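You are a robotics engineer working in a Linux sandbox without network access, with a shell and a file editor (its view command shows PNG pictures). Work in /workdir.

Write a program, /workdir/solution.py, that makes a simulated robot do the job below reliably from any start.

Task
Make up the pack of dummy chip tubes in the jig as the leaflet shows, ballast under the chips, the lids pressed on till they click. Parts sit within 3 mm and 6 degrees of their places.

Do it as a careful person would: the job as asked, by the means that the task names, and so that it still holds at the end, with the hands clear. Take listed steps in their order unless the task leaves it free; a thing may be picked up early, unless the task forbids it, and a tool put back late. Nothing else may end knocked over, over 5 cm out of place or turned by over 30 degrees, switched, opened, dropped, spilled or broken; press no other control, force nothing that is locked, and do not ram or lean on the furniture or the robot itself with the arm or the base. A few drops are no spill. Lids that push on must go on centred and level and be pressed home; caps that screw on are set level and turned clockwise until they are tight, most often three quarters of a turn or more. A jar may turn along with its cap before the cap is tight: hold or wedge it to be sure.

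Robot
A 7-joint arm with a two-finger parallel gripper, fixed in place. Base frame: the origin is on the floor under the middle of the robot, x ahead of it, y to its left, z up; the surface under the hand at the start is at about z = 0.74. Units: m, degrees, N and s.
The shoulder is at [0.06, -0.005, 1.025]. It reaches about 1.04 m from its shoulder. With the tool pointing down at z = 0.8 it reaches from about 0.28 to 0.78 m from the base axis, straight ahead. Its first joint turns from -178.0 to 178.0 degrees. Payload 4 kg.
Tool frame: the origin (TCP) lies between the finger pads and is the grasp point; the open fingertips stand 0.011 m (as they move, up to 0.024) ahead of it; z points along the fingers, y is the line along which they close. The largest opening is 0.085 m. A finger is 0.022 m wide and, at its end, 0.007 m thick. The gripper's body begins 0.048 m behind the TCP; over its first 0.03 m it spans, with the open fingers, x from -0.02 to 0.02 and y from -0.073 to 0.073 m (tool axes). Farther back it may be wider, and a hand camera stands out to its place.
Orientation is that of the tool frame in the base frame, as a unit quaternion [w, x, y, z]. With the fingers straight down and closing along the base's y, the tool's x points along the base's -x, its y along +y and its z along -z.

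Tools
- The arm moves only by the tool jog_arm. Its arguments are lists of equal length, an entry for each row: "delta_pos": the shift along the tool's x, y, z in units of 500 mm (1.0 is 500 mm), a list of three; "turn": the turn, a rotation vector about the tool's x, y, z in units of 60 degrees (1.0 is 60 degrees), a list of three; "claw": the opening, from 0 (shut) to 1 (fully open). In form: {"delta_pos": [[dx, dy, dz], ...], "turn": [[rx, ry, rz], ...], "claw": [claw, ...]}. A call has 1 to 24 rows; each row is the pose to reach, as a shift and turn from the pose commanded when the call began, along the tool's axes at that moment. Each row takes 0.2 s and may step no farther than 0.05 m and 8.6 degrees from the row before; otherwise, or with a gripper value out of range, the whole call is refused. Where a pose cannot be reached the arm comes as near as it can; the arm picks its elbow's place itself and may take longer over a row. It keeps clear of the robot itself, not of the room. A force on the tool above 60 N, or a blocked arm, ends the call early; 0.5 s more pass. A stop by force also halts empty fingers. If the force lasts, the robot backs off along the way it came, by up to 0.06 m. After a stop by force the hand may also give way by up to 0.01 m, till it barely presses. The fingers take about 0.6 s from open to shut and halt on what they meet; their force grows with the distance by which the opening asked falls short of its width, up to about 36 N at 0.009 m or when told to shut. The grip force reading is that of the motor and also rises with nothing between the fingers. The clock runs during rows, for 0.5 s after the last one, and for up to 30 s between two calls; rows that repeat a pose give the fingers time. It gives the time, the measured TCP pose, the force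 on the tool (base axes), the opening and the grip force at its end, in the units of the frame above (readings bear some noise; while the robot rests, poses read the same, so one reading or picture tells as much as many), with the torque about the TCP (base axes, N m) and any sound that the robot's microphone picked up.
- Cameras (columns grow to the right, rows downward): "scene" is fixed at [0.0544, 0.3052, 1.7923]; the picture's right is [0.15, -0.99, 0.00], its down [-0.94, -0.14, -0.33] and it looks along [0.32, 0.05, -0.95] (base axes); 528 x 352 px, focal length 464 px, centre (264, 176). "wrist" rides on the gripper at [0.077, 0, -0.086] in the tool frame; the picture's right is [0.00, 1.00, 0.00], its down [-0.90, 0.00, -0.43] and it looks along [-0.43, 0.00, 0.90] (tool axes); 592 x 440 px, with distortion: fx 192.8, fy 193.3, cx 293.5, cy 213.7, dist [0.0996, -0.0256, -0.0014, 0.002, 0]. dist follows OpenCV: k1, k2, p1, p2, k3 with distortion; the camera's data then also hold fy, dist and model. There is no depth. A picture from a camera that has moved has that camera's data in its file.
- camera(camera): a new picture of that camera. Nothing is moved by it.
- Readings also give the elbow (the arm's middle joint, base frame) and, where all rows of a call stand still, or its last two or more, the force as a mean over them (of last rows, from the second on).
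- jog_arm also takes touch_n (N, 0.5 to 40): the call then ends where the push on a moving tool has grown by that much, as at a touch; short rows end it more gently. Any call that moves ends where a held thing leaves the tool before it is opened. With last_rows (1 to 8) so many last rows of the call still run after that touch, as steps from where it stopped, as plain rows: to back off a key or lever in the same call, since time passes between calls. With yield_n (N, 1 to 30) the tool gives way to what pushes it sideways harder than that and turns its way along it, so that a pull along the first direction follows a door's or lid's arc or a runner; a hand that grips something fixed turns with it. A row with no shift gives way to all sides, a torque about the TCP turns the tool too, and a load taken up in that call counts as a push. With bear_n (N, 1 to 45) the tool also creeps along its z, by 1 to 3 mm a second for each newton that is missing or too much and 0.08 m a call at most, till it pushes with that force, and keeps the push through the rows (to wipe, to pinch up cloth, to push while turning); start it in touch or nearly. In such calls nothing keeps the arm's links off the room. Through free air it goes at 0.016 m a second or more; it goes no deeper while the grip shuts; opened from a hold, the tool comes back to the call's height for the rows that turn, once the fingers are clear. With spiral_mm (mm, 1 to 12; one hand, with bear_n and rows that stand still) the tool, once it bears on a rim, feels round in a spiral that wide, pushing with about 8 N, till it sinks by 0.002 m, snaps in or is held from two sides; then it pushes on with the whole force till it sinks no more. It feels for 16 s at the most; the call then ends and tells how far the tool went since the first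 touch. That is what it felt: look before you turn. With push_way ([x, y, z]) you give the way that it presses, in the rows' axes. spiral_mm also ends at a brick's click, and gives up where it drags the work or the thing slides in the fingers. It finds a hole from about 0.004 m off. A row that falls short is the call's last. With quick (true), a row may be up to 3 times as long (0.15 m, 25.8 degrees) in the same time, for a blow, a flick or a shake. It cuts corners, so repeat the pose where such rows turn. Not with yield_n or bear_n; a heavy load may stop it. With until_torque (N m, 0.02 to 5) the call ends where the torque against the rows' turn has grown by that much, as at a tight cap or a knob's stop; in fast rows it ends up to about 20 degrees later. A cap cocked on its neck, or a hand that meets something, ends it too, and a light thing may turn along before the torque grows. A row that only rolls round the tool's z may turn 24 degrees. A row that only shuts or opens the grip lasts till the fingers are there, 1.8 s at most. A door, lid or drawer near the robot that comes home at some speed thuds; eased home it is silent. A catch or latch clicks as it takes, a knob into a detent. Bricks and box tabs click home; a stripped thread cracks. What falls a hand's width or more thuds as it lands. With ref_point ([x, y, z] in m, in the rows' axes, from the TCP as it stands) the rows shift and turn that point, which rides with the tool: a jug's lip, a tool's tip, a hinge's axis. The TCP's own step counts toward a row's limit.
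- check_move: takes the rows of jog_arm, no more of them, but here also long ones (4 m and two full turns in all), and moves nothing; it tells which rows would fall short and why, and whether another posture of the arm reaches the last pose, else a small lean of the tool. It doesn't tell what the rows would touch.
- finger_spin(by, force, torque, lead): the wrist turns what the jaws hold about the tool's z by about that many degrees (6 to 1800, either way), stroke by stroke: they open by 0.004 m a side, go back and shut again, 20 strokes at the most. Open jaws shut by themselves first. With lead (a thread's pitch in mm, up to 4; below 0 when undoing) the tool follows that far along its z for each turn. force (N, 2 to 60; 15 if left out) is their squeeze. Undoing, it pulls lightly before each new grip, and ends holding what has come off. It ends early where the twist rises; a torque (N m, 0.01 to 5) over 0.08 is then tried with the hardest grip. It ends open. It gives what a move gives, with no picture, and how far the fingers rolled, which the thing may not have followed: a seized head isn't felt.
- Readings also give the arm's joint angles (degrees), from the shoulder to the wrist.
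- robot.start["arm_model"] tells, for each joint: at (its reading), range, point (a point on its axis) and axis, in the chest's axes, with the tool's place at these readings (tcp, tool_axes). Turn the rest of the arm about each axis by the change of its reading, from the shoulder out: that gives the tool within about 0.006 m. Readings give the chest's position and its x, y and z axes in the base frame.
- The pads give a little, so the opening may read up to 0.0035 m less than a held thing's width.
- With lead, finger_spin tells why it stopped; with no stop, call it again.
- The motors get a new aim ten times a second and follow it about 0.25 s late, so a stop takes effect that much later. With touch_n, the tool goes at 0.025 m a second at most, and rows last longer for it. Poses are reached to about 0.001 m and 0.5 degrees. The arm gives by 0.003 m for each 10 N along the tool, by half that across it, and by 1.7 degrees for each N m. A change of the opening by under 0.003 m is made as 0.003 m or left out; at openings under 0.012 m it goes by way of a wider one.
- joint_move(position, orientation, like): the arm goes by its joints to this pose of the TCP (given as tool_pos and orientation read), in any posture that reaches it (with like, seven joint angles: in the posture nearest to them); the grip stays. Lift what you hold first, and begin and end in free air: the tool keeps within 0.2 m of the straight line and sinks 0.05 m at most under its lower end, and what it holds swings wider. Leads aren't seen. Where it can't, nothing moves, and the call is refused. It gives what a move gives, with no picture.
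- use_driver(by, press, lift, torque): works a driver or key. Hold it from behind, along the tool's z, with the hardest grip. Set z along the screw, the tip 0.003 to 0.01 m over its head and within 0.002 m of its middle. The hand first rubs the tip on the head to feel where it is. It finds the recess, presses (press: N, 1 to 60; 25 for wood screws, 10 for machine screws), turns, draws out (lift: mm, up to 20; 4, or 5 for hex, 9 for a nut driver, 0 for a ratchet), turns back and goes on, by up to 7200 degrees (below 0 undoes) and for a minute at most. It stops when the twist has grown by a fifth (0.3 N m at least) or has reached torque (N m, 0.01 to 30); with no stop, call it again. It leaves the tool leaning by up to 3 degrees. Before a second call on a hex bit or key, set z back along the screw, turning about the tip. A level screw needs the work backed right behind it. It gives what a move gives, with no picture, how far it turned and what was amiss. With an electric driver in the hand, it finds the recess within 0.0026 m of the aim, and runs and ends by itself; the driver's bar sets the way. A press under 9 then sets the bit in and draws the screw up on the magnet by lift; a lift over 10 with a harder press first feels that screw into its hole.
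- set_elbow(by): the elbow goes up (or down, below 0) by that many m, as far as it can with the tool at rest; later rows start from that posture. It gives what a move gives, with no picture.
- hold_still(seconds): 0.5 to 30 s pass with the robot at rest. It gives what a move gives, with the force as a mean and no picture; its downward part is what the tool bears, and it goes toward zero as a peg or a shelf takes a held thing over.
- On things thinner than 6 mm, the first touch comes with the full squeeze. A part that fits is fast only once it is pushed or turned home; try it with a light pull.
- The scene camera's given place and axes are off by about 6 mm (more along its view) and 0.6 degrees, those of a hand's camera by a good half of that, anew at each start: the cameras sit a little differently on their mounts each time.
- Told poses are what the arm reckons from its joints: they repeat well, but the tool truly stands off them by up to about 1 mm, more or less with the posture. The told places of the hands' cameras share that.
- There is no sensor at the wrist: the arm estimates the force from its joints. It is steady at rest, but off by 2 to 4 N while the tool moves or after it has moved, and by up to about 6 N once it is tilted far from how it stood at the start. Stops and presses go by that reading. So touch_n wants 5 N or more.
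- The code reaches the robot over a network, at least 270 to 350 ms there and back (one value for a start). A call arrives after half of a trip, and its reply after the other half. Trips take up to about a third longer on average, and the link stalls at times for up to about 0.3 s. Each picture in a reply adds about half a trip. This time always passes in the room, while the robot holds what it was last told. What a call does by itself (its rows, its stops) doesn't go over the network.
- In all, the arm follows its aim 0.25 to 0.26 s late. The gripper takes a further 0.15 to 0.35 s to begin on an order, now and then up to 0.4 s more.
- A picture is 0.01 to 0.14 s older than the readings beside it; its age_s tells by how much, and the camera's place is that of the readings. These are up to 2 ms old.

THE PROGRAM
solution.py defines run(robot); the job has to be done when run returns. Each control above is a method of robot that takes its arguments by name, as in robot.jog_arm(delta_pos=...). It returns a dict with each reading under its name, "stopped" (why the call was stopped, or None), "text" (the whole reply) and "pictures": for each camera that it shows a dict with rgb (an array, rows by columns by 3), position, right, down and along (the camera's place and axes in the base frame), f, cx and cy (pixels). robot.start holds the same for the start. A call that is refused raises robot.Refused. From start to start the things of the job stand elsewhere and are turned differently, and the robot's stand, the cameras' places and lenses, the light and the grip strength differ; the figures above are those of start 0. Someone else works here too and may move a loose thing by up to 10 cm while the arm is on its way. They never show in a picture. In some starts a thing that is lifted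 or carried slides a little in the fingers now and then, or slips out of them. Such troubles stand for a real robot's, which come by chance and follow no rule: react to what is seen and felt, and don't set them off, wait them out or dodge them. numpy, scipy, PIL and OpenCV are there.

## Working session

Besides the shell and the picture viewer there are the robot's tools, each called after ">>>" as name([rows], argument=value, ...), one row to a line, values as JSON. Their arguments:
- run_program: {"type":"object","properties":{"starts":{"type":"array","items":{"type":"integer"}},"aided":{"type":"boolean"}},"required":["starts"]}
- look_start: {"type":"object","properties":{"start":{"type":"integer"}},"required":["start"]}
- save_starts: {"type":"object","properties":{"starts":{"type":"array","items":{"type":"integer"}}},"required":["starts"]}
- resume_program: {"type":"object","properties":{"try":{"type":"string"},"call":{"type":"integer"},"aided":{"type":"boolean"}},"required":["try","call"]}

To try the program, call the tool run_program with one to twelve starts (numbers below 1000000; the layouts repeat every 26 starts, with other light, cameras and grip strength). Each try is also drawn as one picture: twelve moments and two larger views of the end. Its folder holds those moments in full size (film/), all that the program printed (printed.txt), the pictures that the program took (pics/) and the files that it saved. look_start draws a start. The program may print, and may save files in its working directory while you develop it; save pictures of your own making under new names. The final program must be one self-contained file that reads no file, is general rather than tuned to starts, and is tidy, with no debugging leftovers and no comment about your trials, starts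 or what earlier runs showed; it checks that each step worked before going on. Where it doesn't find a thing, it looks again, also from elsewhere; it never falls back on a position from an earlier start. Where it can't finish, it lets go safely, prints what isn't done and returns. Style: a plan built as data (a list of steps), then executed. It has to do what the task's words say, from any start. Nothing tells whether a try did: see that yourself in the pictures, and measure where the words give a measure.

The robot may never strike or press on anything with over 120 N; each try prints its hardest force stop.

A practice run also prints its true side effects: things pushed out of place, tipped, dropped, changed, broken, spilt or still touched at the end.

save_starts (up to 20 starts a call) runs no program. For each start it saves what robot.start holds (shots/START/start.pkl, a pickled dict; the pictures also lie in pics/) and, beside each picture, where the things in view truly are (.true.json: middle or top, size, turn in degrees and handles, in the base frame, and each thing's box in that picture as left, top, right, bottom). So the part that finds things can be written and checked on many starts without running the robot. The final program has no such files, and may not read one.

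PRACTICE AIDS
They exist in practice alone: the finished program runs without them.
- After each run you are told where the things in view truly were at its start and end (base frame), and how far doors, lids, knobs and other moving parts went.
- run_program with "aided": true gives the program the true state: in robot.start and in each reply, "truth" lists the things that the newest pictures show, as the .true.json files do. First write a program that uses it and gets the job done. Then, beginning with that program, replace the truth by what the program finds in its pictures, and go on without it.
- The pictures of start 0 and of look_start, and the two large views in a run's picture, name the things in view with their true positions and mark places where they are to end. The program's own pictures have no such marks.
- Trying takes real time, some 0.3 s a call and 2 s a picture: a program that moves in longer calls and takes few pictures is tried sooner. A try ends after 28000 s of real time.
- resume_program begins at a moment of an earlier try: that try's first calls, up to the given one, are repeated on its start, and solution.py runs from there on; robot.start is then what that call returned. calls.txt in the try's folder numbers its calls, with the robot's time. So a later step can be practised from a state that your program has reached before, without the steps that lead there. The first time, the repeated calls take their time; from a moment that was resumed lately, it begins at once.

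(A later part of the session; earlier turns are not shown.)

```bash
cd /workdir && cat src/f_lost.py src/f_plan.py src/g_bench.py
```

```text
# ---------------------------------------------------------------- finding parts that fell

def body(kind, view):
    """Which pixels look like such a part from any side (0 to 1)."""
    if kind is TUBE:
        light, red, yellow = cv2.split(cv2.blur(view.tones, (3, 3)))
        light = np.minimum(light, cv2.morphologyEx(light, cv2.MORPH_TOPHAT, np.ones((75, 75))))
        pale = soft(np.hypot(red, yellow), 0.25, 0.16)
        return np.minimum(soft(light, 0.05, 0.18) + soft(red + yellow, 0.04, 0.1), pale)
    if kind in SLEEVES:
        return cv2.morphologyEx(kind.looks(view), cv2.MORPH_CLOSE, np.ones((15, 15)))
    if kind is BALLAST:
        return cv2.erode(kind.looks(view), np.ones((5, 5)))
    return kind.looks(view) * (soft(view.light, -0.2, -0.4) if kind is LID else 1)


def spot_fallen(views, kind, bench):
    """Scores and places of things of this kind's colour that the bench does not know."""
    mesh = bench.mesh[::2, ::2]
    images = [cv2.merge([body(kind, view), np.ones_like(view.clear)]) * bench.unexplained(view)[..., None]
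              for view in views]
    best = np.zeros(mesh.shape[:2])
    for z in np.arange(TABLE + min(kind.radius, kind.height / 2), TUBE_TOP + 0.03, 0.012):
        points, total = at_height(mesh, z), 0.0
        for view, image in zip(views, images):
            nearness = soft(np.linalg.norm(points - view.origin, axis=-1, keepdims=True), 0.6, 0.3)
            total = total + nearness * view.sample(image, points)
        share = disc_mean(total[..., 0] / (total[..., 1] + 0.5), 0, 0.45 * kind.radius)
        best = np.maximum(best, share * (bench.distance(points) > -0.01))
    return peaks(best, mesh, 0.4)


def fit_silhouette(views, kind, xy, bench):
    """The pose near xy that best covers the part's colour, and the share of it that has the colour."""
    weights = [bench.unexplained(view) for view in views]
    evidence = [(body(kind, view) - 0.4) * weight for view, weight in zip(views, weights)]

    def posed(x):
        part = Part.about(kind, at_height(xy + x[:2], 0), bearing(x[3:]), np.hypot(*x[3:]))
        return replace(part, foot=part.foot + (TABLE + max(x[2], 0) - part.skin[:, 2].min()) * UP)

    def covered(images, part):
        """The images summed over the part's outline, as an area at the part."""
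        masks = [view.cover(part.skin) for view in views]
        scales = [np.linalg.norm(view.origin - part.middle) / view.picture["f"] for view in views]
        return sum(cv2.mean(image, mask)[0] * cv2.countNonZero(mask) * scale ** 2
                   for image, mask, scale in zip(images, masks, scales))

    def misfit(x):
        part = posed(x)
        gap = bench.gap_under(part.skin)
        return -covered(evidence, part) * (1 - 2 * max(gap, -10 * gap))

    bounds = [(-0.05, 0.05)] * 2 + [(-0.02, 0.11)]
    searches = [differential_evolution(misfit, bounds + [(-tilt, tilt)] * 2, maxiter=50, popsize=10,
                                       tol=0.002, polish=False, seed=tilt) for tilt in (25, 90, 100)]
    part = posed(min(searches, key=lambda search: search.fun).x)
    return part, 0.4 + covered(evidence, part) / (covered(weights, part) + 0.0002)


def marks_of_top(view, part):
    """How far a view bears out which end is the top: by a sleeve's yellow name or a lid's hollow."""
    kind, eye = part.kind, part.local(view.origin)
    facing, mean = bearing(eye), lambda image, points: view.sample(image, part.out(points)[None]).mean()
    if kind in SLEEVES:
        name = [arc(kind.radius, z * kind.height, facing + np.arange(-60, 61, 3)) for z in (0.76, 0.8, 0.84)]
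        return mean(soft(view.yellow, 0.3, 0.5) * soft(view.red, -0.15, 0), np.concatenate(name))
    if kind is LID:
        wall = arc(kind.radius - 0.002, kind.height / 2, facing + np.arange(140, 221, 10))
        floor = arc(0.008, kind.height, range(0, 360, 30))
        return (105 < direction(eye)[1] < 167) * (mean(view.light, floor) - mean(view.light, wall) - 0.12)
    return (SHOULDER - part.middle) @ part.axes[:, 2]


def fit_fallen(views, kind, xy, bench):
    """The part that stands, lies or leans near xy, or None."""
    rough, share = fit_silhouette(views, kind, xy, bench)
    upright = Part(kind, at_height(rough.xy, TABLE))
    if kind in (BALLAST, CHIPS):
        stands = np.linalg.norm(rough.foot - upright.foot) < 0.003
        part, match = upright if stands else rough, share
    else:
        fits = [fit_part(views, fit_part(views, part, 0.007, 0.007, tip=8)[0], 0.004, 0.004, tip=4)
                for part in (rough, rough.flipped)]
        part, match = max(fits, key=lambda fit: fit[1])
        upright, upright_match = fit_part(views, upright, 0.008)
        if upright_match > match - 0.07:
            part, match = upright, upright_match
    if share < 0.55 or match < 0.28:
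        return None
    if kind is TUBE:
        return part
    return max(part, part.flipped, key=lambda way: sum(marks_of_top(view, way) for view in views))

# ---------------------------------------------------------------- the plan

@dataclass(frozen=True)
class Step:
    """Fit a part at a socket (1 is left, -1 right): its foot passes a rim and ends on a seat."""
    kind: Kind
    socket: int
    rim: float
    seat: float
    falls: bool = False

    @property
    def turn(self):
        """The tool's yaw at work, counted from the jig's."""
        return -90 if self.kind is CARRIER else 0

    def __str__(self):
        return f"{self.kind.name} ({('middle', 'left', 'right')[self.socket]})"


SOCKETS = (1, 0, -1)
PLAN = ([Step(TUBE, socket, JIG_TOP, SOCKET_FLOOR) for socket in SOCKETS]
        + [Step(sleeve, socket, TUBE_TOP, JIG_TOP) for sleeve, socket in zip(SLEEVES, SOCKETS)]
        + [Step(BALLAST, socket, TUBE_TOP, TUBE_FLOOR, falls=True) for socket in SOCKETS]
        + [Step(CHIPS, socket, TUBE_TOP, TUBE_FLOOR + BALLAST.height, falls=True) for socket in SOCKETS]
        + [Step(CARRIER, 0, TUBE_TOP, JIG_TOP + PINK.height, falls=True)]
        + [Step(LID, socket, TUBE_TOP, TUBE_TOP - 0.012) for socket in SOCKETS])

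# Sideways shifts with which a part is offered to its place, in turn.
NUDGES = [(0, 0), (0.0012, 0), (-0.0012, 0), (0, 0.0012), (0, -0.0012)]

# Where the camera is put: along and across the jig, then height, turn and lean, or lean alone.
JIG_VIEWS = [(0.12, 0.08, 1.0, -90, 35), (-0.12, 0.08, 1.0, -90, 35), (-0.06, 0, 0.93, -180, 0),
             (0.12, -0.02, 0.96, -90, 0), (0, -0.04, 0.92, -90, 0), (-0.02, -0.03, 0.96, -45, 0),
             (0.06, 0, 0.93, 0, 0)]
CLOSE_VIEWS = [(0, -0.1), (0.1, 0), (0, 0.1), (-0.02, 0)]
SURVEY_VIEWS = ([(u, 0.12, 10) for u in (0.36, 0.18, 0, -0.18, -0.36)]
                + [(u, -0.08, 20) for u in (-0.36, -0.18, 0, 0.18, 0.36)])

# ---------------------------------------------------------------- the bench

def box_distance(site, half, top, points):
    flat = np.abs(site.local(points[..., :2])) - half
    return np.maximum(flat.max(-1), points[..., 2] - top)


def part_distance(part, points):
    """Roughly how far points lie outside a part, or the space under it."""
    kind, site = part.kind, Site(part.xy, part.yaw)
    if kind is CARRIER:
        ribs = [box_distance(Site(site.out([u, 0]), part.yaw), RIB_HALF, part.foot[2] + kind.height, points)
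                for u in (PITCH / 2, -PITCH / 2)]
        return np.min(ribs + [box_distance(site, CARRIER_HALF, part.foot[2] + PLATE, points)], 0)
    if part.tilt:
        length, height = np.abs(spin(part.tilt)) @ (kind.radius, kind.height / 2)
        return box_distance(site, (length, kind.radius), part.middle[2] + height, points)
    return np.maximum(np.linalg.norm(points[..., :2] - part.xy, axis=-1) - kind.radius,
                      points[..., 2] - part.foot[2] - kind.height)


def hand_at(pose, gap):
    return pose.pos + hand_cloud(round(gap, 3)) @ pose.axes.T


@lru_cache
def hand_cloud(gap):
    return np.concatenate(hand_pieces(gap))


@dataclass(frozen=True)
class Grasp:
    """A way to grip a part. Turn, lean and the contact's height count in the part's own frame."""
    part: Part
    turn: float
    lean: float
    contact: float
    gap: float
    bite: float = 0.008
    rib: int = 0

    @cached_property
    def pose(self):
        pose = Pose.of(self.part.out([self.rib * PITCH / 2, 0, self.contact]),
                       self.part.axes @ Pose(0, self.turn, self.lean).axes)
        return pose.shifted((self.bite - tip_ahead(2 * self.part.kind.radius)) * pose.axes[:, 2])

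    @property
    def erects(self):
        """Whether the part can be set down upright from this grip."""
        return LEAN_RANGE[0] < self.lean < LEAN_RANGE[1] and self.contact > self.part.kind.height / 2

    @property
    def is_straight(self):
        """Whether it is a grip from straight above on a standing part, as fitting needs it."""
        return self.lean == 0 and self.part.tilt == 0


def grasps_on(part):
    """The grasps that are worth rating."""
    kind, outward = part.kind, bearing(part.xy) - part.yaw
    gaps = 2 * (kind.radius + np.array([0.005, 0.009, 0.013]))

    def high(lean):
        return max(kind.height - kind.grip_depth + 0.008, 0.004 + np.abs(heading(lean)) @ (0.008, 0.011))

    if not part.tilt:
        ways = product((90, -90), (1, -1)) if kind is CARRIER else product(outward + np.arange(-120, 121, 10), [0])
        return [Grasp(part, turn, lean, high(lean), gap, rib=rib)
                for (turn, rib), lean, gap in product(ways, (0, 10, 20, 30, 40, 50, 58), gaps[:2])
                if lean == 0 or abs(wrap(turn - outward)) < 65]
    cos, sin = heading(part.tilt)
    ways = [(turn, wrap(lean + bearing([cos, sin * heading(turn)[0]])))
            for turn, lean in product(range(0, 360, 10), (-42, -35, -20, 0, 15, 30, 42, 48, 55))]
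    return [Grasp(part, turn, lean, contact, gap, bite)
            for (turn, lean), gap, bite in product(ways, gaps, (0.008, 0.004))
            for contact in (high(lean), kind.height / 2, kind.height - high(lean))]


class Bench:
    """What is known of the table: the jig, the leaflet, the parts and the free room."""

    def __init__(self, jig, sheet):
        self.jig, self.sheet = jig, sheet
        self.loose, self.fitted = [], []
        self.mesh = grid(jig.xy, WORK_AREA, CELL, jig.yaw)
        self.bare = self.clutter = np.ones(self.mesh.shape[:2], np.float32)

    def learn(self, views, wanted):
        """Find the loose parts anew; wanted tells how many there are of each kind."""
        self.bare = bare_table(views, self.mesh).astype(np.uint8)
        top = cv2.morphologyEx(cv2.morphologyEx(self.bare, cv2.MORPH_OPEN, np.ones((9, 9))),
                               cv2.MORPH_CLOSE, np.ones((81, 81)))
        self.loose = []
        fixed = self.distance(at_height(self.mesh, TABLE))
        standing_room = cv2.erode(top, np.ones((13, 13))) * (fixed > 0.012)
        found = []
        for kind in wanted:
            if kind is CARRIER:
                score, xy, yaw = spot_carrier(views, self.mesh, self.jig.yaw)
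                found += [(1.0, Part(kind, at_height(xy, TABLE), yaw))] * int(score > 0.45)
                continue
            for score, xy in peaks(round_scores(views, kind, self.mesh) * standing_room, self.mesh, 0.2)[:6]:
                part = Part(kind, at_height(xy, TABLE))
                near = [view for view in views if view.shows(part.foot + kind.height * UP)]
                near.sort(key=lambda view: np.linalg.norm(view.origin - part.foot))
                part, match = fit_part(near[:4], part, 0.008)
                found.append((score * match, part))
        for merit, part in sorted(found, key=lambda item: -item[0]):
            missing = wanted[part.kind] > sum(other.kind is part.kind for other in self.loose)
            if missing and merit > 0.06 and self.distance(part.foot) > part.kind.radius - 0.008:
                self.loose.append(part)

    def map_clutter(self):
        """Mark what is neither bare table nor a known thing."""
        unknown = (self.bare == 0) & (self.distance(at_height(self.mesh, TABLE)) > 0.012)
        unknown = cv2.morphologyEx(unknown.astype(np.uint8), cv2.MORPH_OPEN, np.ones((5, 5)))
        self.clutter = cv2.distanceTransform(1 - unknown, cv2.DIST_L2, 5) * CELL

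    def missing(self, wanted):
        return wanted - Counter(part.kind for part in self.loose)

    def newcomers(self, known):
        """The round parts that do not stand where they were known to stand."""
        def stays(part):
            return any(old.kind is part.kind and np.linalg.norm(old.foot - part.foot) < 0.004 for old in known)

        return [part for part in self.loose if part.kind is not CARRIER and not stays(part)]

    def shun(self, xy):
        """Keep away from a spot where something unknown was felt."""
        self.clutter = np.minimum(self.clutter, np.linalg.norm(self.mesh - xy, axis=-1) - 0.06,
                                  dtype=np.float32)

    def distance(self, points, but=None):
        """How far points lie from the jig, the leaflet and the parts."""
        u, v = np.moveaxis(self.sheet.local(points[..., :2]), -1, 0)
        rise = points[..., 2] - TABLE
        face = (rise * SHEET_LEAN + v * SHEET_HEIGHT) / np.hypot(SHEET_LEAN, SHEET_HEIGHT)
        sheet = np.max([np.abs(u) - SHEET_HALF, face, rise - SHEET_HEIGHT, -v - SHEET_DEPTH], 0)
        parts = [part_distance(part, points) for part in self.loose + self.fitted if part is not but]
        return np.min([sheet, box_distance(self.jig, JIG_HALF, JIG_TOP, points)] + parts, 0)

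    def gap_under(self, points):
        """How far points keep off the table and the jig with its sockets; below 0 if they sink in."""
        u, v = np.abs(self.jig.local(points[:, :2])).T
        in_socket = np.minimum(SOCKET_RADIUS - np.hypot(np.minimum(u, np.abs(u - PITCH)), v),
                               points[:, 2] - SOCKET_FLOOR)
        off_jig = np.maximum(box_distance(self.jig, JIG_HALF, JIG_TOP, points), in_socket)
        return np.minimum(off_jig, points[:, 2] - TABLE).min()

    def unexplained(self, view):
        """1 on the pixels that show neither the hand, nor the leaflet, nor a known round part."""
        face = grid(np.array([0, 0.5]), (SHEET_HALF, 0.5), 0.035).reshape(-1, 2)
        known = [part.skin for part in self.loose + self.fitted if part.kind is not CARRIER]
        sheet = on_sheet(self.sheet, face[:, 0], face[:, 1] * SHEET_HEIGHT)
        return view.clear * (1 - view.cover(sheet, *known, margin=1))

    def clutter_distance(self, points):
        """How far points lie from strange low things and from the table's edge."""
        cells = (self.jig.local(points[:, :2]) + WORK_AREA)[:, ::-1] / CELL
        return np.maximum(pick(self.clutter, cells[None])[0], points[:, 2] - TABLE - 0.035)

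    def rate(self, grasp):
        """How good a grasp is; None if the hand does not fit or reach."""
        part, pose = grasp.part, grasp.pose
        raised = pose.shifted((CARRY_LEVEL - TABLE) * UP)
        if not (abs(pose.roll) < MOST_ROLL and LEAN_RANGE[0] < pose.lean < LEAN_RANGE[1]
                and abs(pose.twist) < 125 and pose.in_reach() and raised.in_reach()):
            return None
        points = hand_at(pose, grasp.gap)
        if part_distance(part, points).min() < 0.002:
            return None
        if part.tilt:
            points = np.concatenate([points, hand_at(pose, 2 * part.kind.radius)])
        room = self.distance(points, but=part).min()
        if min(room, points[:, 2].min() - TABLE) < 0.002:
            return None
        sight = np.linspace(pose.pos, pose.pos + pose.axes @ CAMERA_AT, 15)
        hidden = self.distance(sight, but=part).min() < 0.012
        return (1000 * min(room, 0.007) + 200 * min(room, 0.02) + 400 * (grasp.gap / 2 - part.kind.radius)
                + 300 * min(self.clutter_distance(points).min(), 0.012) - 1000 * (0.008 - grasp.bite)
                - 3 * hidden - 4 * (not grasp.is_straight) - 12 * (not grasp.erects)
                - abs(pose.lean) / 10 - abs(pose.roll) / 5 - abs(pose.twist - 30) / 100)

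    def best_grasp(self, parts):
        """The best way to take one of these parts, or None."""
        rated = [(self.rate(grasp), grasp) for part in parts for grasp in grasps_on(part)]
        rated = [item for item in rated if item[0] is not None]
        return max(rated, key=lambda item: item[0])[1] if rated else None

    def next_grasp(self, kind):
        """A grasp on a part that fell on the jig, else on one of this kind, or on what blocks it."""
        parts = [part for part in self.loose if part.tilt and
                 box_distance(self.jig, JIG_HALF, HIGH, part.skin).min() < -0.003]
        parts = parts or [part for part in self.loose if part.kind is kind]
        grasp = self.best_grasp(parts)
        if grasp or not parts:
            return grasp
        skin = np.concatenate([part.skin for part in parts])
        others = [(part_distance(other, skin).min(), other) for other in self.loose if other not in parts]
        near = [other for gap, other in sorted(others, key=lambda item: item[0]) if gap < 0.04]
        return next(filter(None, (self.best_grasp([other]) for other in near)), None)

    def free_place(self, grasp):
        """The grasp moved to a roomy place: its part upright, or else lying ready to be stood up."""
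        kind = grasp.part.kind
        spots = at_height(self.mesh[::10, ::10].reshape(-1, 2), TABLE)
        size = CARRIER_HALF[0] if kind is CARRIER else kind.radius if grasp.erects else kind.height / 2
        room = np.minimum(self.distance(spots), self.clutter_distance(spots)) - max(size, kind.radius)
        merit = np.minimum(room, 0.04) - 0.04 * np.linalg.norm(spots[:, :2] - grasp.part.xy, axis=1)
        for index in np.argsort(-merit):
            spot = spots[index]
            if room[index] < 0.012 or not Pose(spot + 0.23 * UP, 0).in_reach(0.005):
                continue
            for swing in sorted(range(-180, 180, 30), key=abs):
                yaw = bearing(spot) + grasp.pose.twist + swing
                if grasp.erects:
                    moved = replace(grasp, part=Part(kind, spot, yaw - grasp.turn))
                else:
                    turn = 0 if grasp.lean > 0 else 180
                    lying = Part.about(kind, spot + kind.radius * UP, yaw - turn, 90)
                    moved = replace(grasp, part=lying, turn=turn)
                if (self.rate(moved) or 0) > (8 if grasp.erects else -4):
                    if grasp.erects or getattr(self.best_grasp([moved.part]), "erects", False):
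                        return moved
        raise Trouble("there is no free place on the table")
```

```bash
cd /workdir && cat src/h_job.py src/z_dev.py tmp/drop_hook.py
```

```text
# ---------------------------------------------------------------- the work

@dataclass(frozen=True)
class Hold:
    """A part in the fingers: its foot in the tool frame, and the view of it as it was gripped."""
    grasp: Grasp
    foot: np.ndarray
    view: View

    @property
    def kind(self):
        return self.grasp.part.kind

    @cached_property
    def skin(self):
        """Points on the part, in the tool frame."""
        return self.foot + rings(self.kind) @ Pose(0, 0, self.grasp.lean).axes

    def pose_for(self, foot, yaw, lean=0):
        pose = Pose(foot, yaw, lean)
        return pose.shifted(-pose.axes @ self.foot)


class Job:
    def __init__(self, robot):
        self.robot, self.arm = robot, Arm(robot)
        self.mount, self.bench, self.hold = np.zeros(6), None, None

    # -------- looking

    def look(self):
        picture = self.robot.camera(camera="wrist")["pictures"]["wrist"]
        view = View(picture, self.arm.pos, self.arm.read["opening"], self.mount)
        return view.balance(self.bench.jig) if self.bench else view

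    def viewpoint(self, xy, z, yaw, lean=0):
        """A pose with the camera as nearly over xy as the arm's reach and the leaflet allow."""
        for back, rise, more in product(np.arange(0, 0.4, 0.02), (0, 0.04, 0.08), (0, 10, 20)):
            pose = self.raised(Pose(at_height(xy - back * heading(bearing(xy)), z + rise), yaw, lean + more))
            pose = pose.shifted(-at_height((pose.axes @ CAMERA_AT)[:2], 0))
            if pose.in_reach() and self.is_free([pose]):
                return pose
        raise Mishap("there is no place to look from")

    def look_from(self, xy, z, yaw, lean=0):
        self.travel(self.viewpoint(xy, z, yaw, lean))
        return self.look()

    def find_jig(self):
        """Find the jig and the leaflet, and calibrate the hand's camera on the jig's screws."""
        pictures = self.robot.start["pictures"]
        spotted = [spot_jig(View(pictures["scene"])),
                   spot_jig(View(pictures["wrist"], np.array(self.robot.start["tool_pos"])))]
        for turn in (30, 60, 0, -30, 90, -60):
            self.arm.move(Pose(at_height(0.55 * heading(turn), HIGH), turn, 20), rest=3)
            spotted.append(spot_jig(self.look()))
            score, jig = max(spotted, key=lambda item: item[0])
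            if score < 0.65:
                continue
            views = []
            self.arm.move(Pose(at_height(jig.out([0, 0.1]), HIGH), jig.yaw - 90))
            for u, v, z, turn, lean in JIG_VIEWS:
                self.arm.move(self.viewpoint(jig.out([u, v]), z, jig.yaw + turn, lean), rest=3)
                views.append(self.look())
            result = calibrate(views, jig)
            if result:
                self.mount, jig = result
                for view in views:
                    view.remount(self.mount)
                self.bench = Bench(jig, spot_sheet([view.balance(jig) for view in views], jig))
                return views
            spotted = []
            self.arm.move(self.arm.aim.with_z(HIGH))
        raise Trouble("the jig was not found")

    def look_round(self, places):
        """Views from those of these places that the arm gets to."""
        views = []
        for place in places:
            try:
                views.append(self.look_from(*place))
            except Mishap:
                self.arm.unwind()
        return views

    def examine(self, kind, xy):
        """Look closely how a part lies near xy and enter it on the bench; None if it is not there."""
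        spots = [xy + spin(bearing(xy)) @ shift for shift in CLOSE_VIEWS]
        views = self.look_round((spot, 0.88, bearing(spot), 10) for spot in spots)
        part = fit_fallen(views, kind, xy, self.bench) if len(views) > 2 else None
        self.note("examine", kind.name, xy, part and (part.middle, round(part.yaw), round(part.tilt, 1)))
        if part:
            self.bench.loose.append(part)
        return part

    def survey(self, steps, views=()):
        """Look the table over for the parts that these steps need, from other places if need be."""
        bench, wanted = self.bench, Counter(step.kind for step in steps)
        known, disturbed = bench.loose, not views
        for shift, turn in ((0, 0), (0.09, 50), (-0.09, -50)):
            spots = [(bench.jig.out([u + shift, v + shift / 2]), lean) for u, v, lean in SURVEY_VIEWS]
            fresh = self.look_round((xy, 0.96, bearing(xy) + turn, lean) for xy, lean in spots)
            views = [*views, *fresh]
            bench.learn(views, wanted)
            self.note("survey", len(bench.loose), len(steps))
            doubtful = bench.newcomers(known) if disturbed else []
            bench.loose = [part for part in bench.loose if part not in doubtful]
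            for part in doubtful:
                self.examine(part.kind, part.xy)
            for kind in bench.missing(wanted):
                for _, xy in spot_fallen(views, kind, bench)[:4]:
                    if kind in bench.missing(wanted):
                        self.examine(kind, xy)
            bench.map_clutter()
            if not bench.missing(wanted):
                return
            views = fresh

    # -------- moving

    def is_free(self, poses):
        if not self.bench:
            return True
        points = np.concatenate([hand_at(pose, self.arm.gap) for pose in poses])
        return self.bench.distance(points).min() > 0.005

    def raised(self, pose):
        """The pose, lifted if need be till the hand and its load pass over all parts."""
        points = [hand_cloud(round(self.arm.gap, 3))] + ([self.hold.skin] if self.hold else [])
        return pose.with_z(max(pose.pos[2], CARRY_LEVEL - (np.concatenate(points) @ pose.axes[2]).min()))

    def go(self, poses):
        arrived = self.arm.follow(poses)
        self.feel_hold()
        if not arrived:
            raise Mishap(self.arm.read["stopped"] or "the arm fell short")

    def travel(self, goal):
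        """Go up, across and down to a pose, round the leaflet if it is in the way."""
        start = self.arm.aim
        up, over = self.raised(start), self.raised(goal)
        for back, rise in product(np.arange(0, 0.3, 0.04), (0, 0.06)):
            stops = [up] + [pose.shifted(at_height(-back * heading(bearing(pose.pos)), rise))
                            for pose in (up, over) if back or rise] + [over]
            across = [self.raised(pose) for a, b in zip(stops, stops[1:]) for pose in line(a, b, 0.036)]
            if self.is_free(across):
                return self.go(line(start, up, 0.025) + across + line(over, goal) + [goal] * 3)
        raise Mishap("there is no free way for the hand")

    def lower(self, drop, step=0.005, touch=8):
        """Go straight down; True if something stopped the tool on the way."""
        return not self.arm.move(self.arm.aim.shifted(-drop * UP), step, touch_n=touch)

    # -------- holding

    def grips(self):
        """Whether something keeps the fingers from the opening asked."""
        return self.arm.read["opening"] > self.arm.gap + 0.0007

    def feel_hold(self):
        if self.hold and not self.grips():
            name = self.hold.kind.name
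            self.let_go()
            raise Mishap(f"the {name} slipped out of the fingers")

    def check_hold(self, view):
        """Make sure that the held part has not moved in the fingers."""
        hold = self.hold
        slide, match = slide_between(hold.view, view, hold.grasp.part)
        self.note("hold", slide * 1000, match)
        if match < 0.2 or abs(slide) > 0.002:
            self.hold = replace(hold, foot=hold.foot + (0, 0, slide * (match > 0.2)))
            raise Mishap(f"the {hold.kind.name} has moved in the fingers")

    def held_foot(self):
        return self.arm.pos + self.arm.axes @ self.hold.foot

    def aim_anew(self, grasp):
        """Look at the grasp's part from close by and go over it; gives the grasp as it is then."""
        bench, part = self.bench, grasp.part
        if part.tilt:
            bench.loose.remove(part)
            seen = self.examine(part.kind, part.xy)
            grasp = seen and bench.best_grasp([seen])
            if not grasp:
                raise Mishap(f"the fallen {part.kind.name} cannot be taken")
        self.arm.gap = grasp.gap
        self.travel(self.raised(grasp.pose))
        if part.tilt:
            return grasp
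        seen, match = fit_part([self.look()], part, 0.008, turn=5 * (part.kind is CARRIER))
        self.note("see", part.kind.name, match, seen.foot - part.foot)
        bench.loose.remove(part)
        if match < 0.2:
            raise Mishap(f"the {part.kind.name} is not where it was")
        bench.loose.append(seen)
        return replace(grasp, part=seen)

    def grab(self, grasp):
        """Go down to a part and shut the fingers on it."""
        arm, part, kind = self.arm, grasp.part, grasp.part.kind
        self.bench.loose.remove(part)
        pose = grasp.pose
        above = pose.with_z(arm.aim.pos[2])
        self.go(line(arm.aim, above) + [above])
        if self.lower(above.pos[2] - pose.pos[2]):
            raise Mishap(f"the hand met something on its way to the {kind.name}")
        self.go([pose] * 2)
        arm.heard = ""
        arm.set_gap(2 * kind.radius - kind.squeeze)
        if "crack" in arm.heard:
            arm.set_gap(grasp.gap)
            raise Trouble(f"the {kind.name} cracked in the fingers")
        view = self.look()
        seen, match = fit_part([view], part, 0.012)
        offset = abs((seen.xy - part.xy) @ heading(pose.yaw))
        self.note("held", offset * 1000, match, arm.read["opening"], arm.read["gripper_force"])
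        too_wide = arm.read["opening"] > 2 * kind.radius + 0.002
        if not self.grips() or too_wide or (grasp.is_straight and match > 0.25 and offset > 0.005):
            arm.set_gap(grasp.gap)
            raise Mishap(f"the fingers missed the {kind.name}")
        foot = (part.foot - arm.pos) @ arm.axes
        foot[1] = ((part.foot - pose.pos) @ pose.axes)[1]
        self.hold = Hold(grasp, foot, view)

    def let_go(self):
        gap, self.hold = self.hold.grasp.gap, None
        self.arm.set_gap(gap)

    def set_down(self):
        """Put the held part on a free place."""
        for _ in range(4):
            place = self.bench.free_place(self.hold.grasp)
            self.note("set_down", place.part.xy, place.part.tilt, place.pose.twist, place.pose.lean, self.bench.rate(place))
            pose = self.hold.pose_for(place.part.foot, place.pose.yaw, place.pose.lean)
            self.travel(self.raised(pose))
            if not self.lower(self.arm.aim.pos[2] - pose.pos[2] - 0.02):
                self.lower(0.024, 0.003)
            self.feel_hold()
            if self.arm.pos[2] < pose.pos[2] + 0.013:
                self.let_go()
                return self.bench.loose.append(place.part)
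            self.bench.shun(place.part.xy)
        raise Trouble(f"the {self.hold.kind.name} could not be set down")

    def fetch(self, kind):
        """Take a standing part from straight above, after any moves that make this possible."""
        for _ in range(8):
            grasp = self.bench.next_grasp(kind)
            if not grasp:
                raise Mishap(f"no {kind.name} was found that the hand can take")
            grasp = self.aim_anew(grasp)
            self.note("grasp", grasp.part.kind.name, grasp.part.xy, grasp.part.tilt, 'pose', grasp.pose.twist, grasp.pose.lean, grasp.pose.roll, 'lean', grasp.lean, grasp.contact, grasp.bite, grasp.gap, self.bench.rate(grasp))
            self.grab(grasp)
            if grasp.is_straight and grasp.part.kind is kind:
                return
            self.set_down()
        raise Mishap(f"the {kind.name} could not be taken from above")

    # -------- fitting

    def place_of(self, step):
        jig = self.bench.jig
        return Part(step.kind, at_height(jig.out([step.socket * PITCH, 0]), step.seat), jig.yaw)

    def mouth(self, view, socket):
        """The middle of a tube's mouth."""
        tube = self.place_of(Step(TUBE, socket, JIG_TOP, SOCKET_FLOOR))
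        seen, match = fit_part([view], tube, 0.004)
        self.note("tube", (seen.xy - tube.xy) * 1000, match)
        return seen.xy if match > 0.2 else tube.xy

    def sight(self, step):
        """Where the held part has to go in, and the tool's yaw for it."""
        place = self.place_of(step)
        view = self.look_from(place.xy, TABLE, place.yaw + step.turn)
        self.check_hold(view)
        if step.kind is CARRIER:
            mouths = np.array([self.mouth(view, socket) for socket in SOCKETS])
            return mouths.mean(0), bearing(mouths[0] - mouths[-1]) + step.turn
        return place.xy if step.kind is TUBE else self.mouth(view, step.socket), place.yaw

    def insert(self, step):
        """Bring the held part into its seat and let go of it."""
        arm = self.arm
        middle, yaw = self.sight(step)
        self.travel(self.hold.pose_for(at_height(middle, step.rim + 0.012), yaw))
        for nudge in NUDGES:
            for height in (0.007, 0.003):
                miss = at_height(middle + nudge, step.rim + height) - self.held_foot()
                self.go([arm.aim.shifted(miss)] * 4)
            touched = self.lower(0.012, 0.0015)
            self.note("entry", touched, (self.held_foot() - at_height(middle, step.rim)) * 1000, arm.read["wrist_force"])
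            self.feel_hold()
            self.check_hold(self.look())
            if self.held_foot()[2] < step.rim - 0.005:
                break
            self.go([arm.aim.shifted(0.006 * UP)] * 2)
        else:
            raise Mishap(f"the {step} does not go into its place")
        drop = self.held_foot()[2] - step.seat + 0.004
        if step.falls:
            drop = min(drop, arm.pos[2] - tip_ahead(arm.read["opening"]) - TUBE_TOP - 0.002)
        touched = self.lower(drop, 0.004)
        self.note("down", touched, (self.held_foot() - at_height(middle, step.seat)) * 1000, arm.read["wrist_force"])
        self.let_go()

    def press(self, lid):
        """Press a lid home with the fingertips, harder if it does not snap."""
        arm = self.arm
        top = lid.foot + (LID.height + tip_ahead(0.02)) * UP
        self.travel(Pose(top + 0.012 * UP, lid.yaw))
        arm.set_gap(0.02)
        for force in (28, 40):
            self.go([replace(arm.aim, pos=top + 0.005 * UP)] * 3)
            self.lower(0.008 + force / 1200, 0.0014, force)
            self.note("press", arm.heard, arm.pos - top, arm.read["wrist_force"])
            self.go(line(arm.aim, arm.aim.with_z(top[2] + 0.012), 0.01))
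            if "snap" in arm.heard or "click" in arm.heard:
                return
        raise Mishap("it did not snap on")

    def is_fitted(self, step):
        """Whether pictures from the side and from above show the step's part in its place."""
        place = self.place_of(step)
        self.arm.gap = max(self.arm.gap, 0.06)
        for yaw in (place.yaw + step.turn, place.yaw - 90 - step.turn):
            views = [self.look_from(place.xy + aside * heading(yaw), 0.9, yaw) for aside in (0.075, 0)]
            seen, match = fit_part(views, place, 0.003, rise=0.012)
            self.note("fitted", str(step), (seen.foot - place.foot) * 1000, match, [round(likeness(view, place), 2) for view in views])
            if step.kind in (BALLAST, CHIPS):
                if likeness(views[1], place) > 0.8:
                    return True
            elif (match > 0.25 and abs(seen.foot[2] - step.seat) < 0.006
                  and max(likeness(view, place) for view in views) > 0.3):
                return True
        return False

    # -------- the whole job

    def recover(self, todo):
        """Get ready to try the next step again; True if its part is in its place after all."""
        if self.arm.cramped:
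            self.arm.unwind()
        if self.hold:
            self.set_down()
        elif self.is_fitted(todo[0]):
            return True
        else:
            self.survey(todo)
        return False

    def do_next(self, todo):
        step = todo[0]
        for attempt in range(7):
            try:
                if not (attempt and self.recover(todo)):
                    self.fetch(step.kind)
                    self.insert(step)
                    if not self.is_fitted(step):
                        raise Trouble(f"the {step} is not seen in its place")
                if step.kind is LID:
                    self.press(self.place_of(step))
                return
            except Mishap as mishap:
                print(f"{step}: {mishap}")
                self.note("MISHAP", mishap)
        raise Trouble(f"the {step} failed time after time")

    def work_off(self, todo):
        """Do the steps in their order, taking each off the list when it is done."""
        self.arm.unwind()
        self.survey(todo, self.find_jig())
        while todo:
            self.do_next(todo)
            self.bench.fitted.append(self.place_of(todo.pop(0)))

    def withdraw(self):
        """Put down what is held and lift the hand clear."""
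        with suppress(Trouble, Mishap):
            if self.hold:
                self.set_down()
        if self.hold:
            self.lower(self.arm.aim.pos[2] - TABLE)
            self.let_go()
        self.arm.move(self.arm.aim.with_z(max(self.arm.aim.pos[2], 0.95)), 0.025)
        self.arm.move(self.arm.aim.with_z(HIGH))

    def note(self, *words):
        pass


def run(robot):
    job, todo = Job(robot), list(PLAN)
    try:
        job.work_off(todo)
    except (Trouble, Mishap, robot.Refused) as trouble:
        print(f"Stopped: {trouble}. Not done: {', '.join(map(str, todo))}.")
    else:
        print("The pack is made up.")
    job.withdraw()


import pickle, sys, traceback
np.set_printoptions(suppress=True, precision=4, linewidth=170)
LOG=[]; NOTES=open('notes.txt','w'); JOBS=[]
def _note(self,*w):
    print('t%.0f'%self.arm.read['time_s'],*[round(x,4) if isinstance(x,float) else x for x in w],file=NOTES,flush=True)
Job.note=_note
def _look(self):
    if not JOBS: JOBS.append(self)
    r=self.robot.camera(camera='wrist'); p=r['pictures']['wrist']; h=self.hold
    f=sys._getframe(1)
    while f.f_code.co_name in ('look_from','<listcomp>','look_round'): f=f.f_back
    g=f.f_locals.get('grasp'); st=f.f_locals.get('step')
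    LOG.append(dict(tag=f.f_code.co_name,t=self.arm.read['time_s'],pic={**p,'rgb':cv2.imencode('.png',p['rgb'])[1]},tool=self.arm.pos,truth=r.get('truth'),gap=self.arm.read['opening'],joints=self.arm.read.get('joint angles'),
        hold=h and (h.kind.name,h.foot,h.grasp.lean,h.grasp.pose.yaw,h.grasp.part.yaw),grasp=g and (g.part.kind.name,g.part.foot,g.part.yaw,g.pose.yaw,g.lean,g.part.tilt),about=(f.f_locals['kind'].name,f.f_locals['xy']) if f.f_code.co_name=='examine' else None,bench=self.bench and [[(q.kind.name,q.foot,q.yaw,q.tilt) for q in l] for l in (self.bench.loose,self.bench.fitted)],step=st and (st.kind.name,st.socket)))
    self.note('pic',len(LOG)-1,LOG[-1]['tag'])
    view=View(p,self.arm.pos,self.arm.read['opening'],self.mount)
    return view.balance(self.bench.jig) if self.bench else view
Job.look=_look
_follow=Arm.follow
def follow(self,poses,**o):
    h=self.heard; p0=self.pos
    ok=_follow(self,poses,**o)
    if not ok and 'as much as was asked' not in (self.read['stopped'] or '') or self.heard[len(h):] not in ('','snap'):
        print('t%.0f'%self.read['time_s'],'STOP/HEARD',(self.read['stopped'] or '')[:60],self.heard[len(h):],p0,self.pos,self.read['opening'],file=NOTES,flush=True)
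    return ok
Arm.follow=follow
_run=run
def run(robot):
    try: _run(robot)
    except Exception: traceback.print_exc(file=sys.stdout)
    j=JOBS[0]
    pickle.dump(dict(log=LOG,mount=j.mount,jig=j.bench and (j.bench.jig.xy,j.bench.jig.yaw),sheet=j.bench and (j.bench.sheet.xy,j.bench.sheet.yaw)),open('log.pkl','wb'))

_insert=Job.insert; DROPPED=set(); RNG=[]
def insert(self, step):
    if not RNG: RNG.append(np.random.default_rng(int(abs(self.robot.start['pictures']['scene']['position'][0])*1e7)+DROP_SEED))
    rng=RNG[0]; arm=self.arm
    if step not in DROPPED and not DROPPED.add(step) and rng.random()<DROP_P.get(step.kind.name.split()[-1],0):
        over=rng.random()<DROP_OVER
        for k in range(80):
            if over: pose=self.hold.pose_for(at_height(self.place_of(step).xy+rng.uniform(-0.014,0.014,2),step.rim+rng.uniform(0.015,0.05)),self.bench.jig.yaw+step.turn,rng.uniform(-20,20))
            else: pose=self.hold.pose_for(at_height(self.held_foot()[:2],rng.uniform(0.78,0.85)),arm.aim.yaw+rng.uniform(-60,60)*(k>5),rng.choice([-1,1,1])*rng.uniform(20,45))
            if pose.in_reach() and self.raised(pose).in_reach() and self.is_free([pose]) and self.bench.distance(pose.pos+self.hold.skin@pose.axes.T).min()>0.003: break
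        else: return _insert(self,step)
        self.travel(pose); self.let_go(); self.robot.hold_still(seconds=1)
        raise Mishap('FORCED '+('over the jig' if over else 'at the lift'))
    return _insert(self,step)
Job.insert=insert
```

```bash
cd /workdir && for f in ed ld t_hold show t_stray t_stray2 t_ex t_one; do echo "#### $f"; cat tmp/$f.py; done; ls runs | tail -30; cat tmp/ev.sh
```

```text
#### ed
def sub(path, old, new):
    path='/workdir/src/'+path; s=open(path).read(); assert s.count(old)==1,(path,old,s.count(old)); open(path,'w').write(s.replace(old,new))
def between(path, a, b, new):
    path='/workdir/src/'+path; s=open(path).read(); i=s.index(a); j=s.index(b,i) if b else len(s); open(path,'w').write(s[:i]+new+s[j:])
#### ld
import sys,glob,json,pickle,time; sys.path.insert(0,'/workdir')
import numpy as np, cv2
src=''.join(open(f).read() for f in sorted(glob.glob('/workdir/src/[a-y]_*.py')))
open('/workdir/tmp/core.py','w').write(src)
sys.path.insert(0,'/workdir/tmp')
from core import *
def load(run):
    d=pickle.load(open(f'/workdir/runs/{run}/log.pkl','rb'))
    for e in d['log']:
        e['pic']['rgb']=cv2.imdecode(e['pic']['rgb'],1); e['view']=View(e['pic'],e['tool'])
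    return d
SURV=[f'009_start{s}' for s in (0,1,3,5,7,12,14,15,17,18,21,25)]
def truth(run):
    s=int(run.split('start')[1])%26
    return json.load(open(f'/workdir/shots/{s}/pics/000_scene.true.json'))['things']
np.set_printoptions(suppress=True,precision=3,linewidth=170)
def prep(run):
    d=load(run); m,xy,yaw=pickle.load(open('/workdir/tmp/cal.pkl','rb'))[run]; jig=Site(xy,yaw)
    V=[e['view'] for e in d['log']]
    for v in V:
        v.remount(m); v.balance(jig)
    T={}
    for t in truth(run)+[t for e in d['log'] for t in e['truth'] or []]:
        T[(t['name'],round(t['centre'][0],2),round(t['centre'][1],2))]=t
    U=[]
    for t in T.values():
        if not any(u['name']==t['name'] and np.hypot(*(np.array(u['centre'])-t['centre'])[:2])<0.03 for u in U): U.append(t)
    return V,jig,U
#### t_hold
from ld import *
KINDS={k.name:k for k in (TUBE,PINK,GREEN,BLUE,BALLAST,CHIPS,LID,CARRIER)}
class E(dict):
    def __missing__(e,k):
        if k=='rgb': return cv2.imdecode(e['pic']['rgb'],1)
        return View({**e['pic'],'rgb':e['rgb']},e['tool'],e['gap'],e['mount'])
def loadfull(run):
    d=pickle.load(open(f'/workdir/runs/{run}/log.pkl','rb')); jig=Site(*d['jig'])
    d['log']=[E(e,mount=d['mount']) for e in d['log']]
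    return d,jig
def fit(e):
    view=e['view']; name,foot,lean,gy,py=e['hold']; kind=KINDS[name]
    turn = Pose(0, gy, lean).axes.T @ Part(kind,foot,py).axes
    def place(points, pose):
        tilt = Rotation.from_euler("y", pose[2], degrees=True).as_matrix()
        local = (foot + points @ turn.T) @ tilt.T + (pose[0], 0, pose[1])
        return view.tool_pos + local @ view.tool_axes.T
    eye = ((view.origin - view.tool_pos) @ view.tool_axes - foot) @ turn
    pose, match = fit_edges([view], lambda _: edges(kind, eye), place, (0.008, 0.008, 8))
    tilt = Rotation.from_euler("y", pose[2], degrees=True).as_matrix()
    f=tilt@foot+(pose[0],0,pose[1])-foot
    return np.r_[f[0]*1000,f[2]*1000,pose[2]],match
if __name__=='__main__':
    R={}
    for run in ['010_start0','010_start3']+[f'011_start{s}' for s in (1,2,6,8,9)]:
        d,jig=loadfull(run); L=d['log']
        for i,e in enumerate(L[:-1]):
            if e['tag']=='grab' and e['hold'] and L[i+1]['hold']:
                a,ma=fit(e); b,mb=fit(L[i+1])
                R.setdefault(e['hold'][0].split()[-1],[]).append((run,i,e['hold'][2],a,b-a,round(ma,2),round(mb,2)))
    for k,rows in R.items():
        print(k,len(rows))
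        D=np.array([r[4] for r in rows]); A=np.array([r[3] for r in rows])
        print('  abs med',np.median(A,0),'sd',A.std(0),' diff med',np.median(D,0),'mad',1.5*np.median(np.abs(D),0),'match',np.percentile([r[5:7] for r in rows],[0,10,50]))
        for r in rows:
            if (np.abs(r[4])>(1,1.5,1.5)).any(): print('   ',*r)
#### show
from t_hold import *
import sys
def crop(view, rgb, p, half=60, sc=3):
    u,v=view.project(np.array([p]))[0]
    M=np.array([[sc,0,(half-u)*sc],[0,sc,(half-v)*sc]],float)
    return cv2.warpAffine(rgb,M,(2*half*sc,2*half*sc),flags=cv2.INTER_CUBIC)
def mont(ims,cols,out):
    while len(ims)%cols: ims.append(ims[0]*0)
    cv2.imwrite(out,np.vstack([np.hstack(ims[i:i+cols]) for i in range(0,len(ims),cols)])[...,::-1])
if __name__=='__main__':
    ims=[]
    for run,p,rng in (('019_start5',(0.685,0.625,0.765),range(42,53)),('019_start10',(0.798,0.519,0.765),range(53,65)),('019_start14',(0.26,0.679,0.765),range(226,252)),('019_start17',(0.685,0.341,0.76),range(0,300))):
        d,jig=loadfull(run); L=d['log']
        c=[]
        for i in rng:
            if i>=len(L): break
            e=L[i]
            if run.endswith('17') and not any('ballast' in t['name'] and np.hypot(t['centre'][0]-p[0],t['centre'][1]-p[1])<0.02 for t in e['truth'] or []): continue
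            v=e['view']
            if v.shows(np.array(p)): c.append((np.linalg.norm(v.origin-p),i))
        c.sort()
        for dist,i in c[:4]:
            e=L[i]; im=crop(e['view'],e['rgb'],p).copy(); cv2.putText(im,f'{run} {i} {dist:.2f}',(3,14),0,0.45,(255,0,0),1); ims.append(im)
        while len(ims)%4: ims.append(ims[0]*0)
    mont(ims,4,'a.png')
#### t_stray
from show2 import *
import core
NAME={'plain tube':TUBE,'pink sleeve':PINK,'green sleeve':GREEN,'blue sleeve':BLUE,'ballast weight':BALLAST,'fake chip stack':CHIPS,'tube lid':LID,'tube carrier':CARRIER}
def bench_of(d,jig,es,t):
    b=Bench(jig,Site(*d['sheet'])); T={}
    for e in es:
        for u in e['truth']:
            if u['name'] in NAME and u['centre']!=t['centre'] and not u.get('tilt',0)%180: T[tuple(u['centre'])]=u
    b.loose=[Part.about(NAME[u['name']],np.array(u['centre']),u['yaw'],0) for u in T.values()]
    return b
def draw(v,rgb,part,c,col=(255,0,0),half=70,sc=2):
    im=crop(v,rgb,c,half,sc).copy(); o=v.project(np.array([c]))[0]
    for cu in edges(part.kind,part.local(v.origin)):
        cv2.polylines(im,[(((v.project(part.out(cu))-o)+half)*sc*16).astype(np.int32)],False,col,1,cv2.LINE_AA,4)
    return im
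if __name__=='__main__':
    ims=[]; R=[]
    for run,d,jig,t,es in cases(RUNS):
        kind=NAME[t['name']]
        es=[e for i,e in enumerate(es) if i!=3]
        V=[e['view'].balance(jig) for e in es]; b=bench_of(d,jig,es,t); c=np.array(t['centre'])
        t0=time.time(); p,m=fit_fallen(V,kind,c[:2]+(0.015,-0.01),b)
        out=[fit_part(V,q,0.006,0.006,tip=8) for q in (p,p.flipped)]
        print(run,kind.name,t['tilt'],'|',(p.middle-c)*1000,round(p.yaw),round(p.tilt),round(m,2),'|',*[f'{(q.middle-c)*1000} {q.yaw:.0f} {q.tilt:.0f} {mm:.2f};' for q,mm in out],round(time.time()-t0,1),flush=True)
        q=max(out,key=lambda o:o[1])[0]; R.append((run,t,p))
        ims+=[draw(V[0],es[0]['rgb'],p,c,half=60),draw(V[0],es[0]['rgb'],q,c,half=60)]
    mont(ims,6,'a.png'); pickle.dump([(r,t,p.foot,p.yaw,p.tilt) for r,t,p in R],open('stray.pkl','wb'))
#### t_stray2
from t_stray import *
ims=[]
_fs=core.fit_silhouette; _fp=core.fit_part; LOGS=[]
def fs(*a):
    r=_fs(*a); LOGS.append(f'sil {r[1]:.2f} tilt {r[0].tilt:.0f}'); return r
def fp(*a,**k):
    r=_fp(*a,**k); LOGS.append(f'{r[1]:.2f}'); return r
core.fit_silhouette=fs; core.fit_part=fp
def report(run,V,kind,c,b,tilt):
    LOGS.clear(); p=fit_fallen(V,kind,c[:2]+(0.015,-0.01),b)
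    print(run,kind.name,tilt,'|',p and f'{((p.middle-c)*1000).round(1)} {p.yaw:.0f} {p.tilt:.0f}','|',*LOGS,flush=True)
if __name__=='__main__':
  for run,d,jig,t,es in cases(RUNS):
    kind=NAME[t['name']]
    if kind is CHIPS or kind is BALLAST: continue
    es=[e for i,e in enumerate(es) if i!=3]
    V=[e['view'].balance(jig) for e in es]; b=bench_of(d,jig,es,t); c=np.array(t['centre'])
    report(run,V,kind,c,b,t['tilt'])
  for run,rng in (('019_start15',range(19,23)),('019_start14',range(19,23))):
    d,jig=loadfull(run); es=[d['log'][i] for i in rng]; t=[t for t in es[1]['truth'] if t.get('tilt',0)>3 and t['name'] in NAME][0]
    report(run,[e['view'].balance(jig) for e in es],TUBE,np.array(t['centre']),bench_of(d,jig,es,t),t['tilt'])
#### t_ex
from t_stray2 import *
def exams(run):
    d,jig=loadfull(run); L=d['log']; i=0
    while i<len(L):
        if L[i]['tag']!='examine': i+=1; continue
        j=i
        while j<len(L) and j<i+4 and L[j]['tag']=='examine' and (L[j]['about'][1]==L[i]['about'][1]).all(): j+=1
        es=L[i:j]; kind=KINDS[es[0]['about'][0]]; xy=es[0]['about'][1]
        b=Bench(jig,Site(*d['sheet'])); b.loose,b.fitted=[[Part(KINDS[q[0]],*q[1:]) for q in l] for l in es[0]['bench']]
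        T=[t for e in es for t in e['truth'] if NAME.get(t['name']) is kind and np.hypot(*(t['centre'][:2]-xy))<0.07]
        T.sort(key=lambda t:np.hypot(*(t['centre'][:2]-xy)))
        yield i,es,kind,xy,b,jig,(T[0] if T else None)
        i=j
def sheet(run,idx,masks=True):
    ims=[]
    for i,es,kind,xy,b,jig,t in exams(run):
        if i not in idx: continue
        V=[e['view'].balance(jig) for e in es]; c=np.array(t['centre']) if t else at_height(xy,0.77)
        LOGS.clear(); p=fit_fallen(V,kind,xy,b); r,_=fit_silhouette(V,kind,xy,b)
        print(run,i,kind.name,t and (t['centre'],t['tilt']),'|',p and f'{((p.middle-c)*1000).round(1)} {p.yaw:.0f} {p.tilt:.0f}','|',*LOGS,flush=True)
        for v,e in zip(V,es):
            ims.append(draw(v,e['rgb'],p or r,c,half=90,sc=1))
            m=(np.dstack([body(kind,v)*b.unexplained(v)]*3)*255).astype(np.uint8); ims.append(draw(v,m,r,c,half=90,sc=1))
        while len(ims)%8: ims.append(ims[0]*0)
    return ims
if __name__=='__main__':
    for run in sys.argv[1:]:
        seen=set()
        for i,es,kind,xy,b,jig,t in exams(run):
            key=t and (tuple(t['centre']),t['tilt'])
            if t and key not in seen: print(run,i,kind.name,key)
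            seen.add(key)
#### t_one
from t_ex import *
ims=sheet('022_start1',[44,65])+sheet('022_start7',[34,144])+sheet('022_start3',[48,94])+sheet('022_start0',[111])
mont(ims,8,'a.png')
017_start6
017_start9
018_start4
018_start9
019_start10
019_start11
019_start12
019_start13
019_start14
019_start15
019_start16
019_start17
019_start18
019_start19
019_start5
019_start7
020_start19
020_start7
021_start0
021_start1
021_start10
021_start12
021_start14
021_start18
021_start3
021_start5
022_start0
022_start1
022_start3
022_start7
# summary of events per run dir
for d in "$@"; do echo "== $d: $(tr '\n' ';' < $d/printed.txt | cut -c1-500)"; grep -a 'STOP' $d/notes.txt | cut -c1-220; done
```

```bash
cd /workdir/tmp && time python3 t_ex.py 022_start0 022_start1 022_start3 022_start7; cat show2.py | head -40
```

```text
022_start0 48 tube ((0.508, 0.233, 0.778), 94)
022_start0 74 tube ((0.545, 0.207, 0.764), 92)
022_start0 111 green sleeve ((0.201, 0.548, 0.774), 0)
022_start0 134 green sleeve ((0.2, 0.547, 0.774), 0)
022_start0 157 green sleeve ((0.199, 0.547, 0.774), 0)
022_start0 180 green sleeve ((0.198, 0.547, 0.774), 0)
022_start0 203 green sleeve ((0.196, 0.547, 0.774), 0)
022_start1 44 tube ((0.43, 0.399, 0.787), 0)
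022_start1 65 tube ((0.644, 0.492, 0.787), 0)
022_start3 48 tube ((0.607, 0.379, 0.787), 0)
022_start3 94 green sleeve ((0.608, 0.386, 0.774), 0)
022_start7 34 tube ((0.45, 0.235, 0.787), 0)
022_start7 144 tube ((0.649, 0.189, 0.799), 44)
from show import *
def cases(runs):
    for run in runs:
        d,jig=loadfull(run); L=d['log']; G={}
        for e in L:
            if 'about' in e and e['about']['centre'][2]>0.7: G.setdefault(json.dumps(e['about']),[]).append(e)
        for k,es in G.items(): yield run,d,jig,json.loads(k),es
RUNS=[f'021_start{s}' for s in (0,1,3,5,10,12,14,18)]
if __name__=='__main__':
    ims=[]
    for run,d,jig,t,es in cases(RUNS):
        if not any(w in t['name'] for w in sys.argv[1:]): continue
        for e in es:
            im=crop(e['view'],e['rgb'],t['centre'],70,2).copy(); cv2.putText(im,f"{run[4:]} {t['tilt']}",(3,14),0,0.45,(255,0,0),1); ims.append(im)
        while len(ims)%5: ims.append(ims[0]*0)
    mont(ims,5,'a.png')
real	0m1.948s
user	0m1.354s
sys	0m0.572s
```

```bash
cd /workdir/tmp && time python3 t_one.py
```

```text
022_start1 44 tube ([0.43, 0.399, 0.787], 0) | [-58.2   4.6  83.3] -0 121 | sil 0.73 tilt 68 0.12 0.14 0.18 0.31 0.08
022_start1 65 tube ([0.644, 0.492, 0.787], 0) | [-0.9  0.2  0.5] 0 0 | sil 0.83 tilt 2 0.41 0.41 0.26 0.29 0.37
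022_start7 34 tube ([0.45, 0.235, 0.787], 0) | None | sil 0.69 tilt 42 0.09 0.08 0.08 0.08 0.07
022_start7 144 tube ([0.649, 0.189, 0.799], 44) | [-1.1  0.6  0.8] 16 44 | sil 0.86 tilt 46 0.42 0.42 0.33 0.35 0.15
022_start3 48 tube ([0.607, 0.379, 0.787], 0) | [-2.   0.7  0.5] 0 0 | sil 0.77 tilt 3 0.40 0.40 0.23 0.27 0.40
022_start3 94 green sleeve ([0.608, 0.386, 0.774], 0) | [-0.6  0.4  0. ] 180 180 | sil 0.85 tilt 0 0.47 0.47 0.44 0.47 0.46
022_start0 111 green sleeve ([0.201, 0.548, 0.774], 0) | [ 0.7 -1.   0. ] 180 180 | sil 0.86 tilt 0 0.47 0.47 0.44 0.46 0.42
real	1m40.964s
user	1m44.564s
sys	0m3.449s
```

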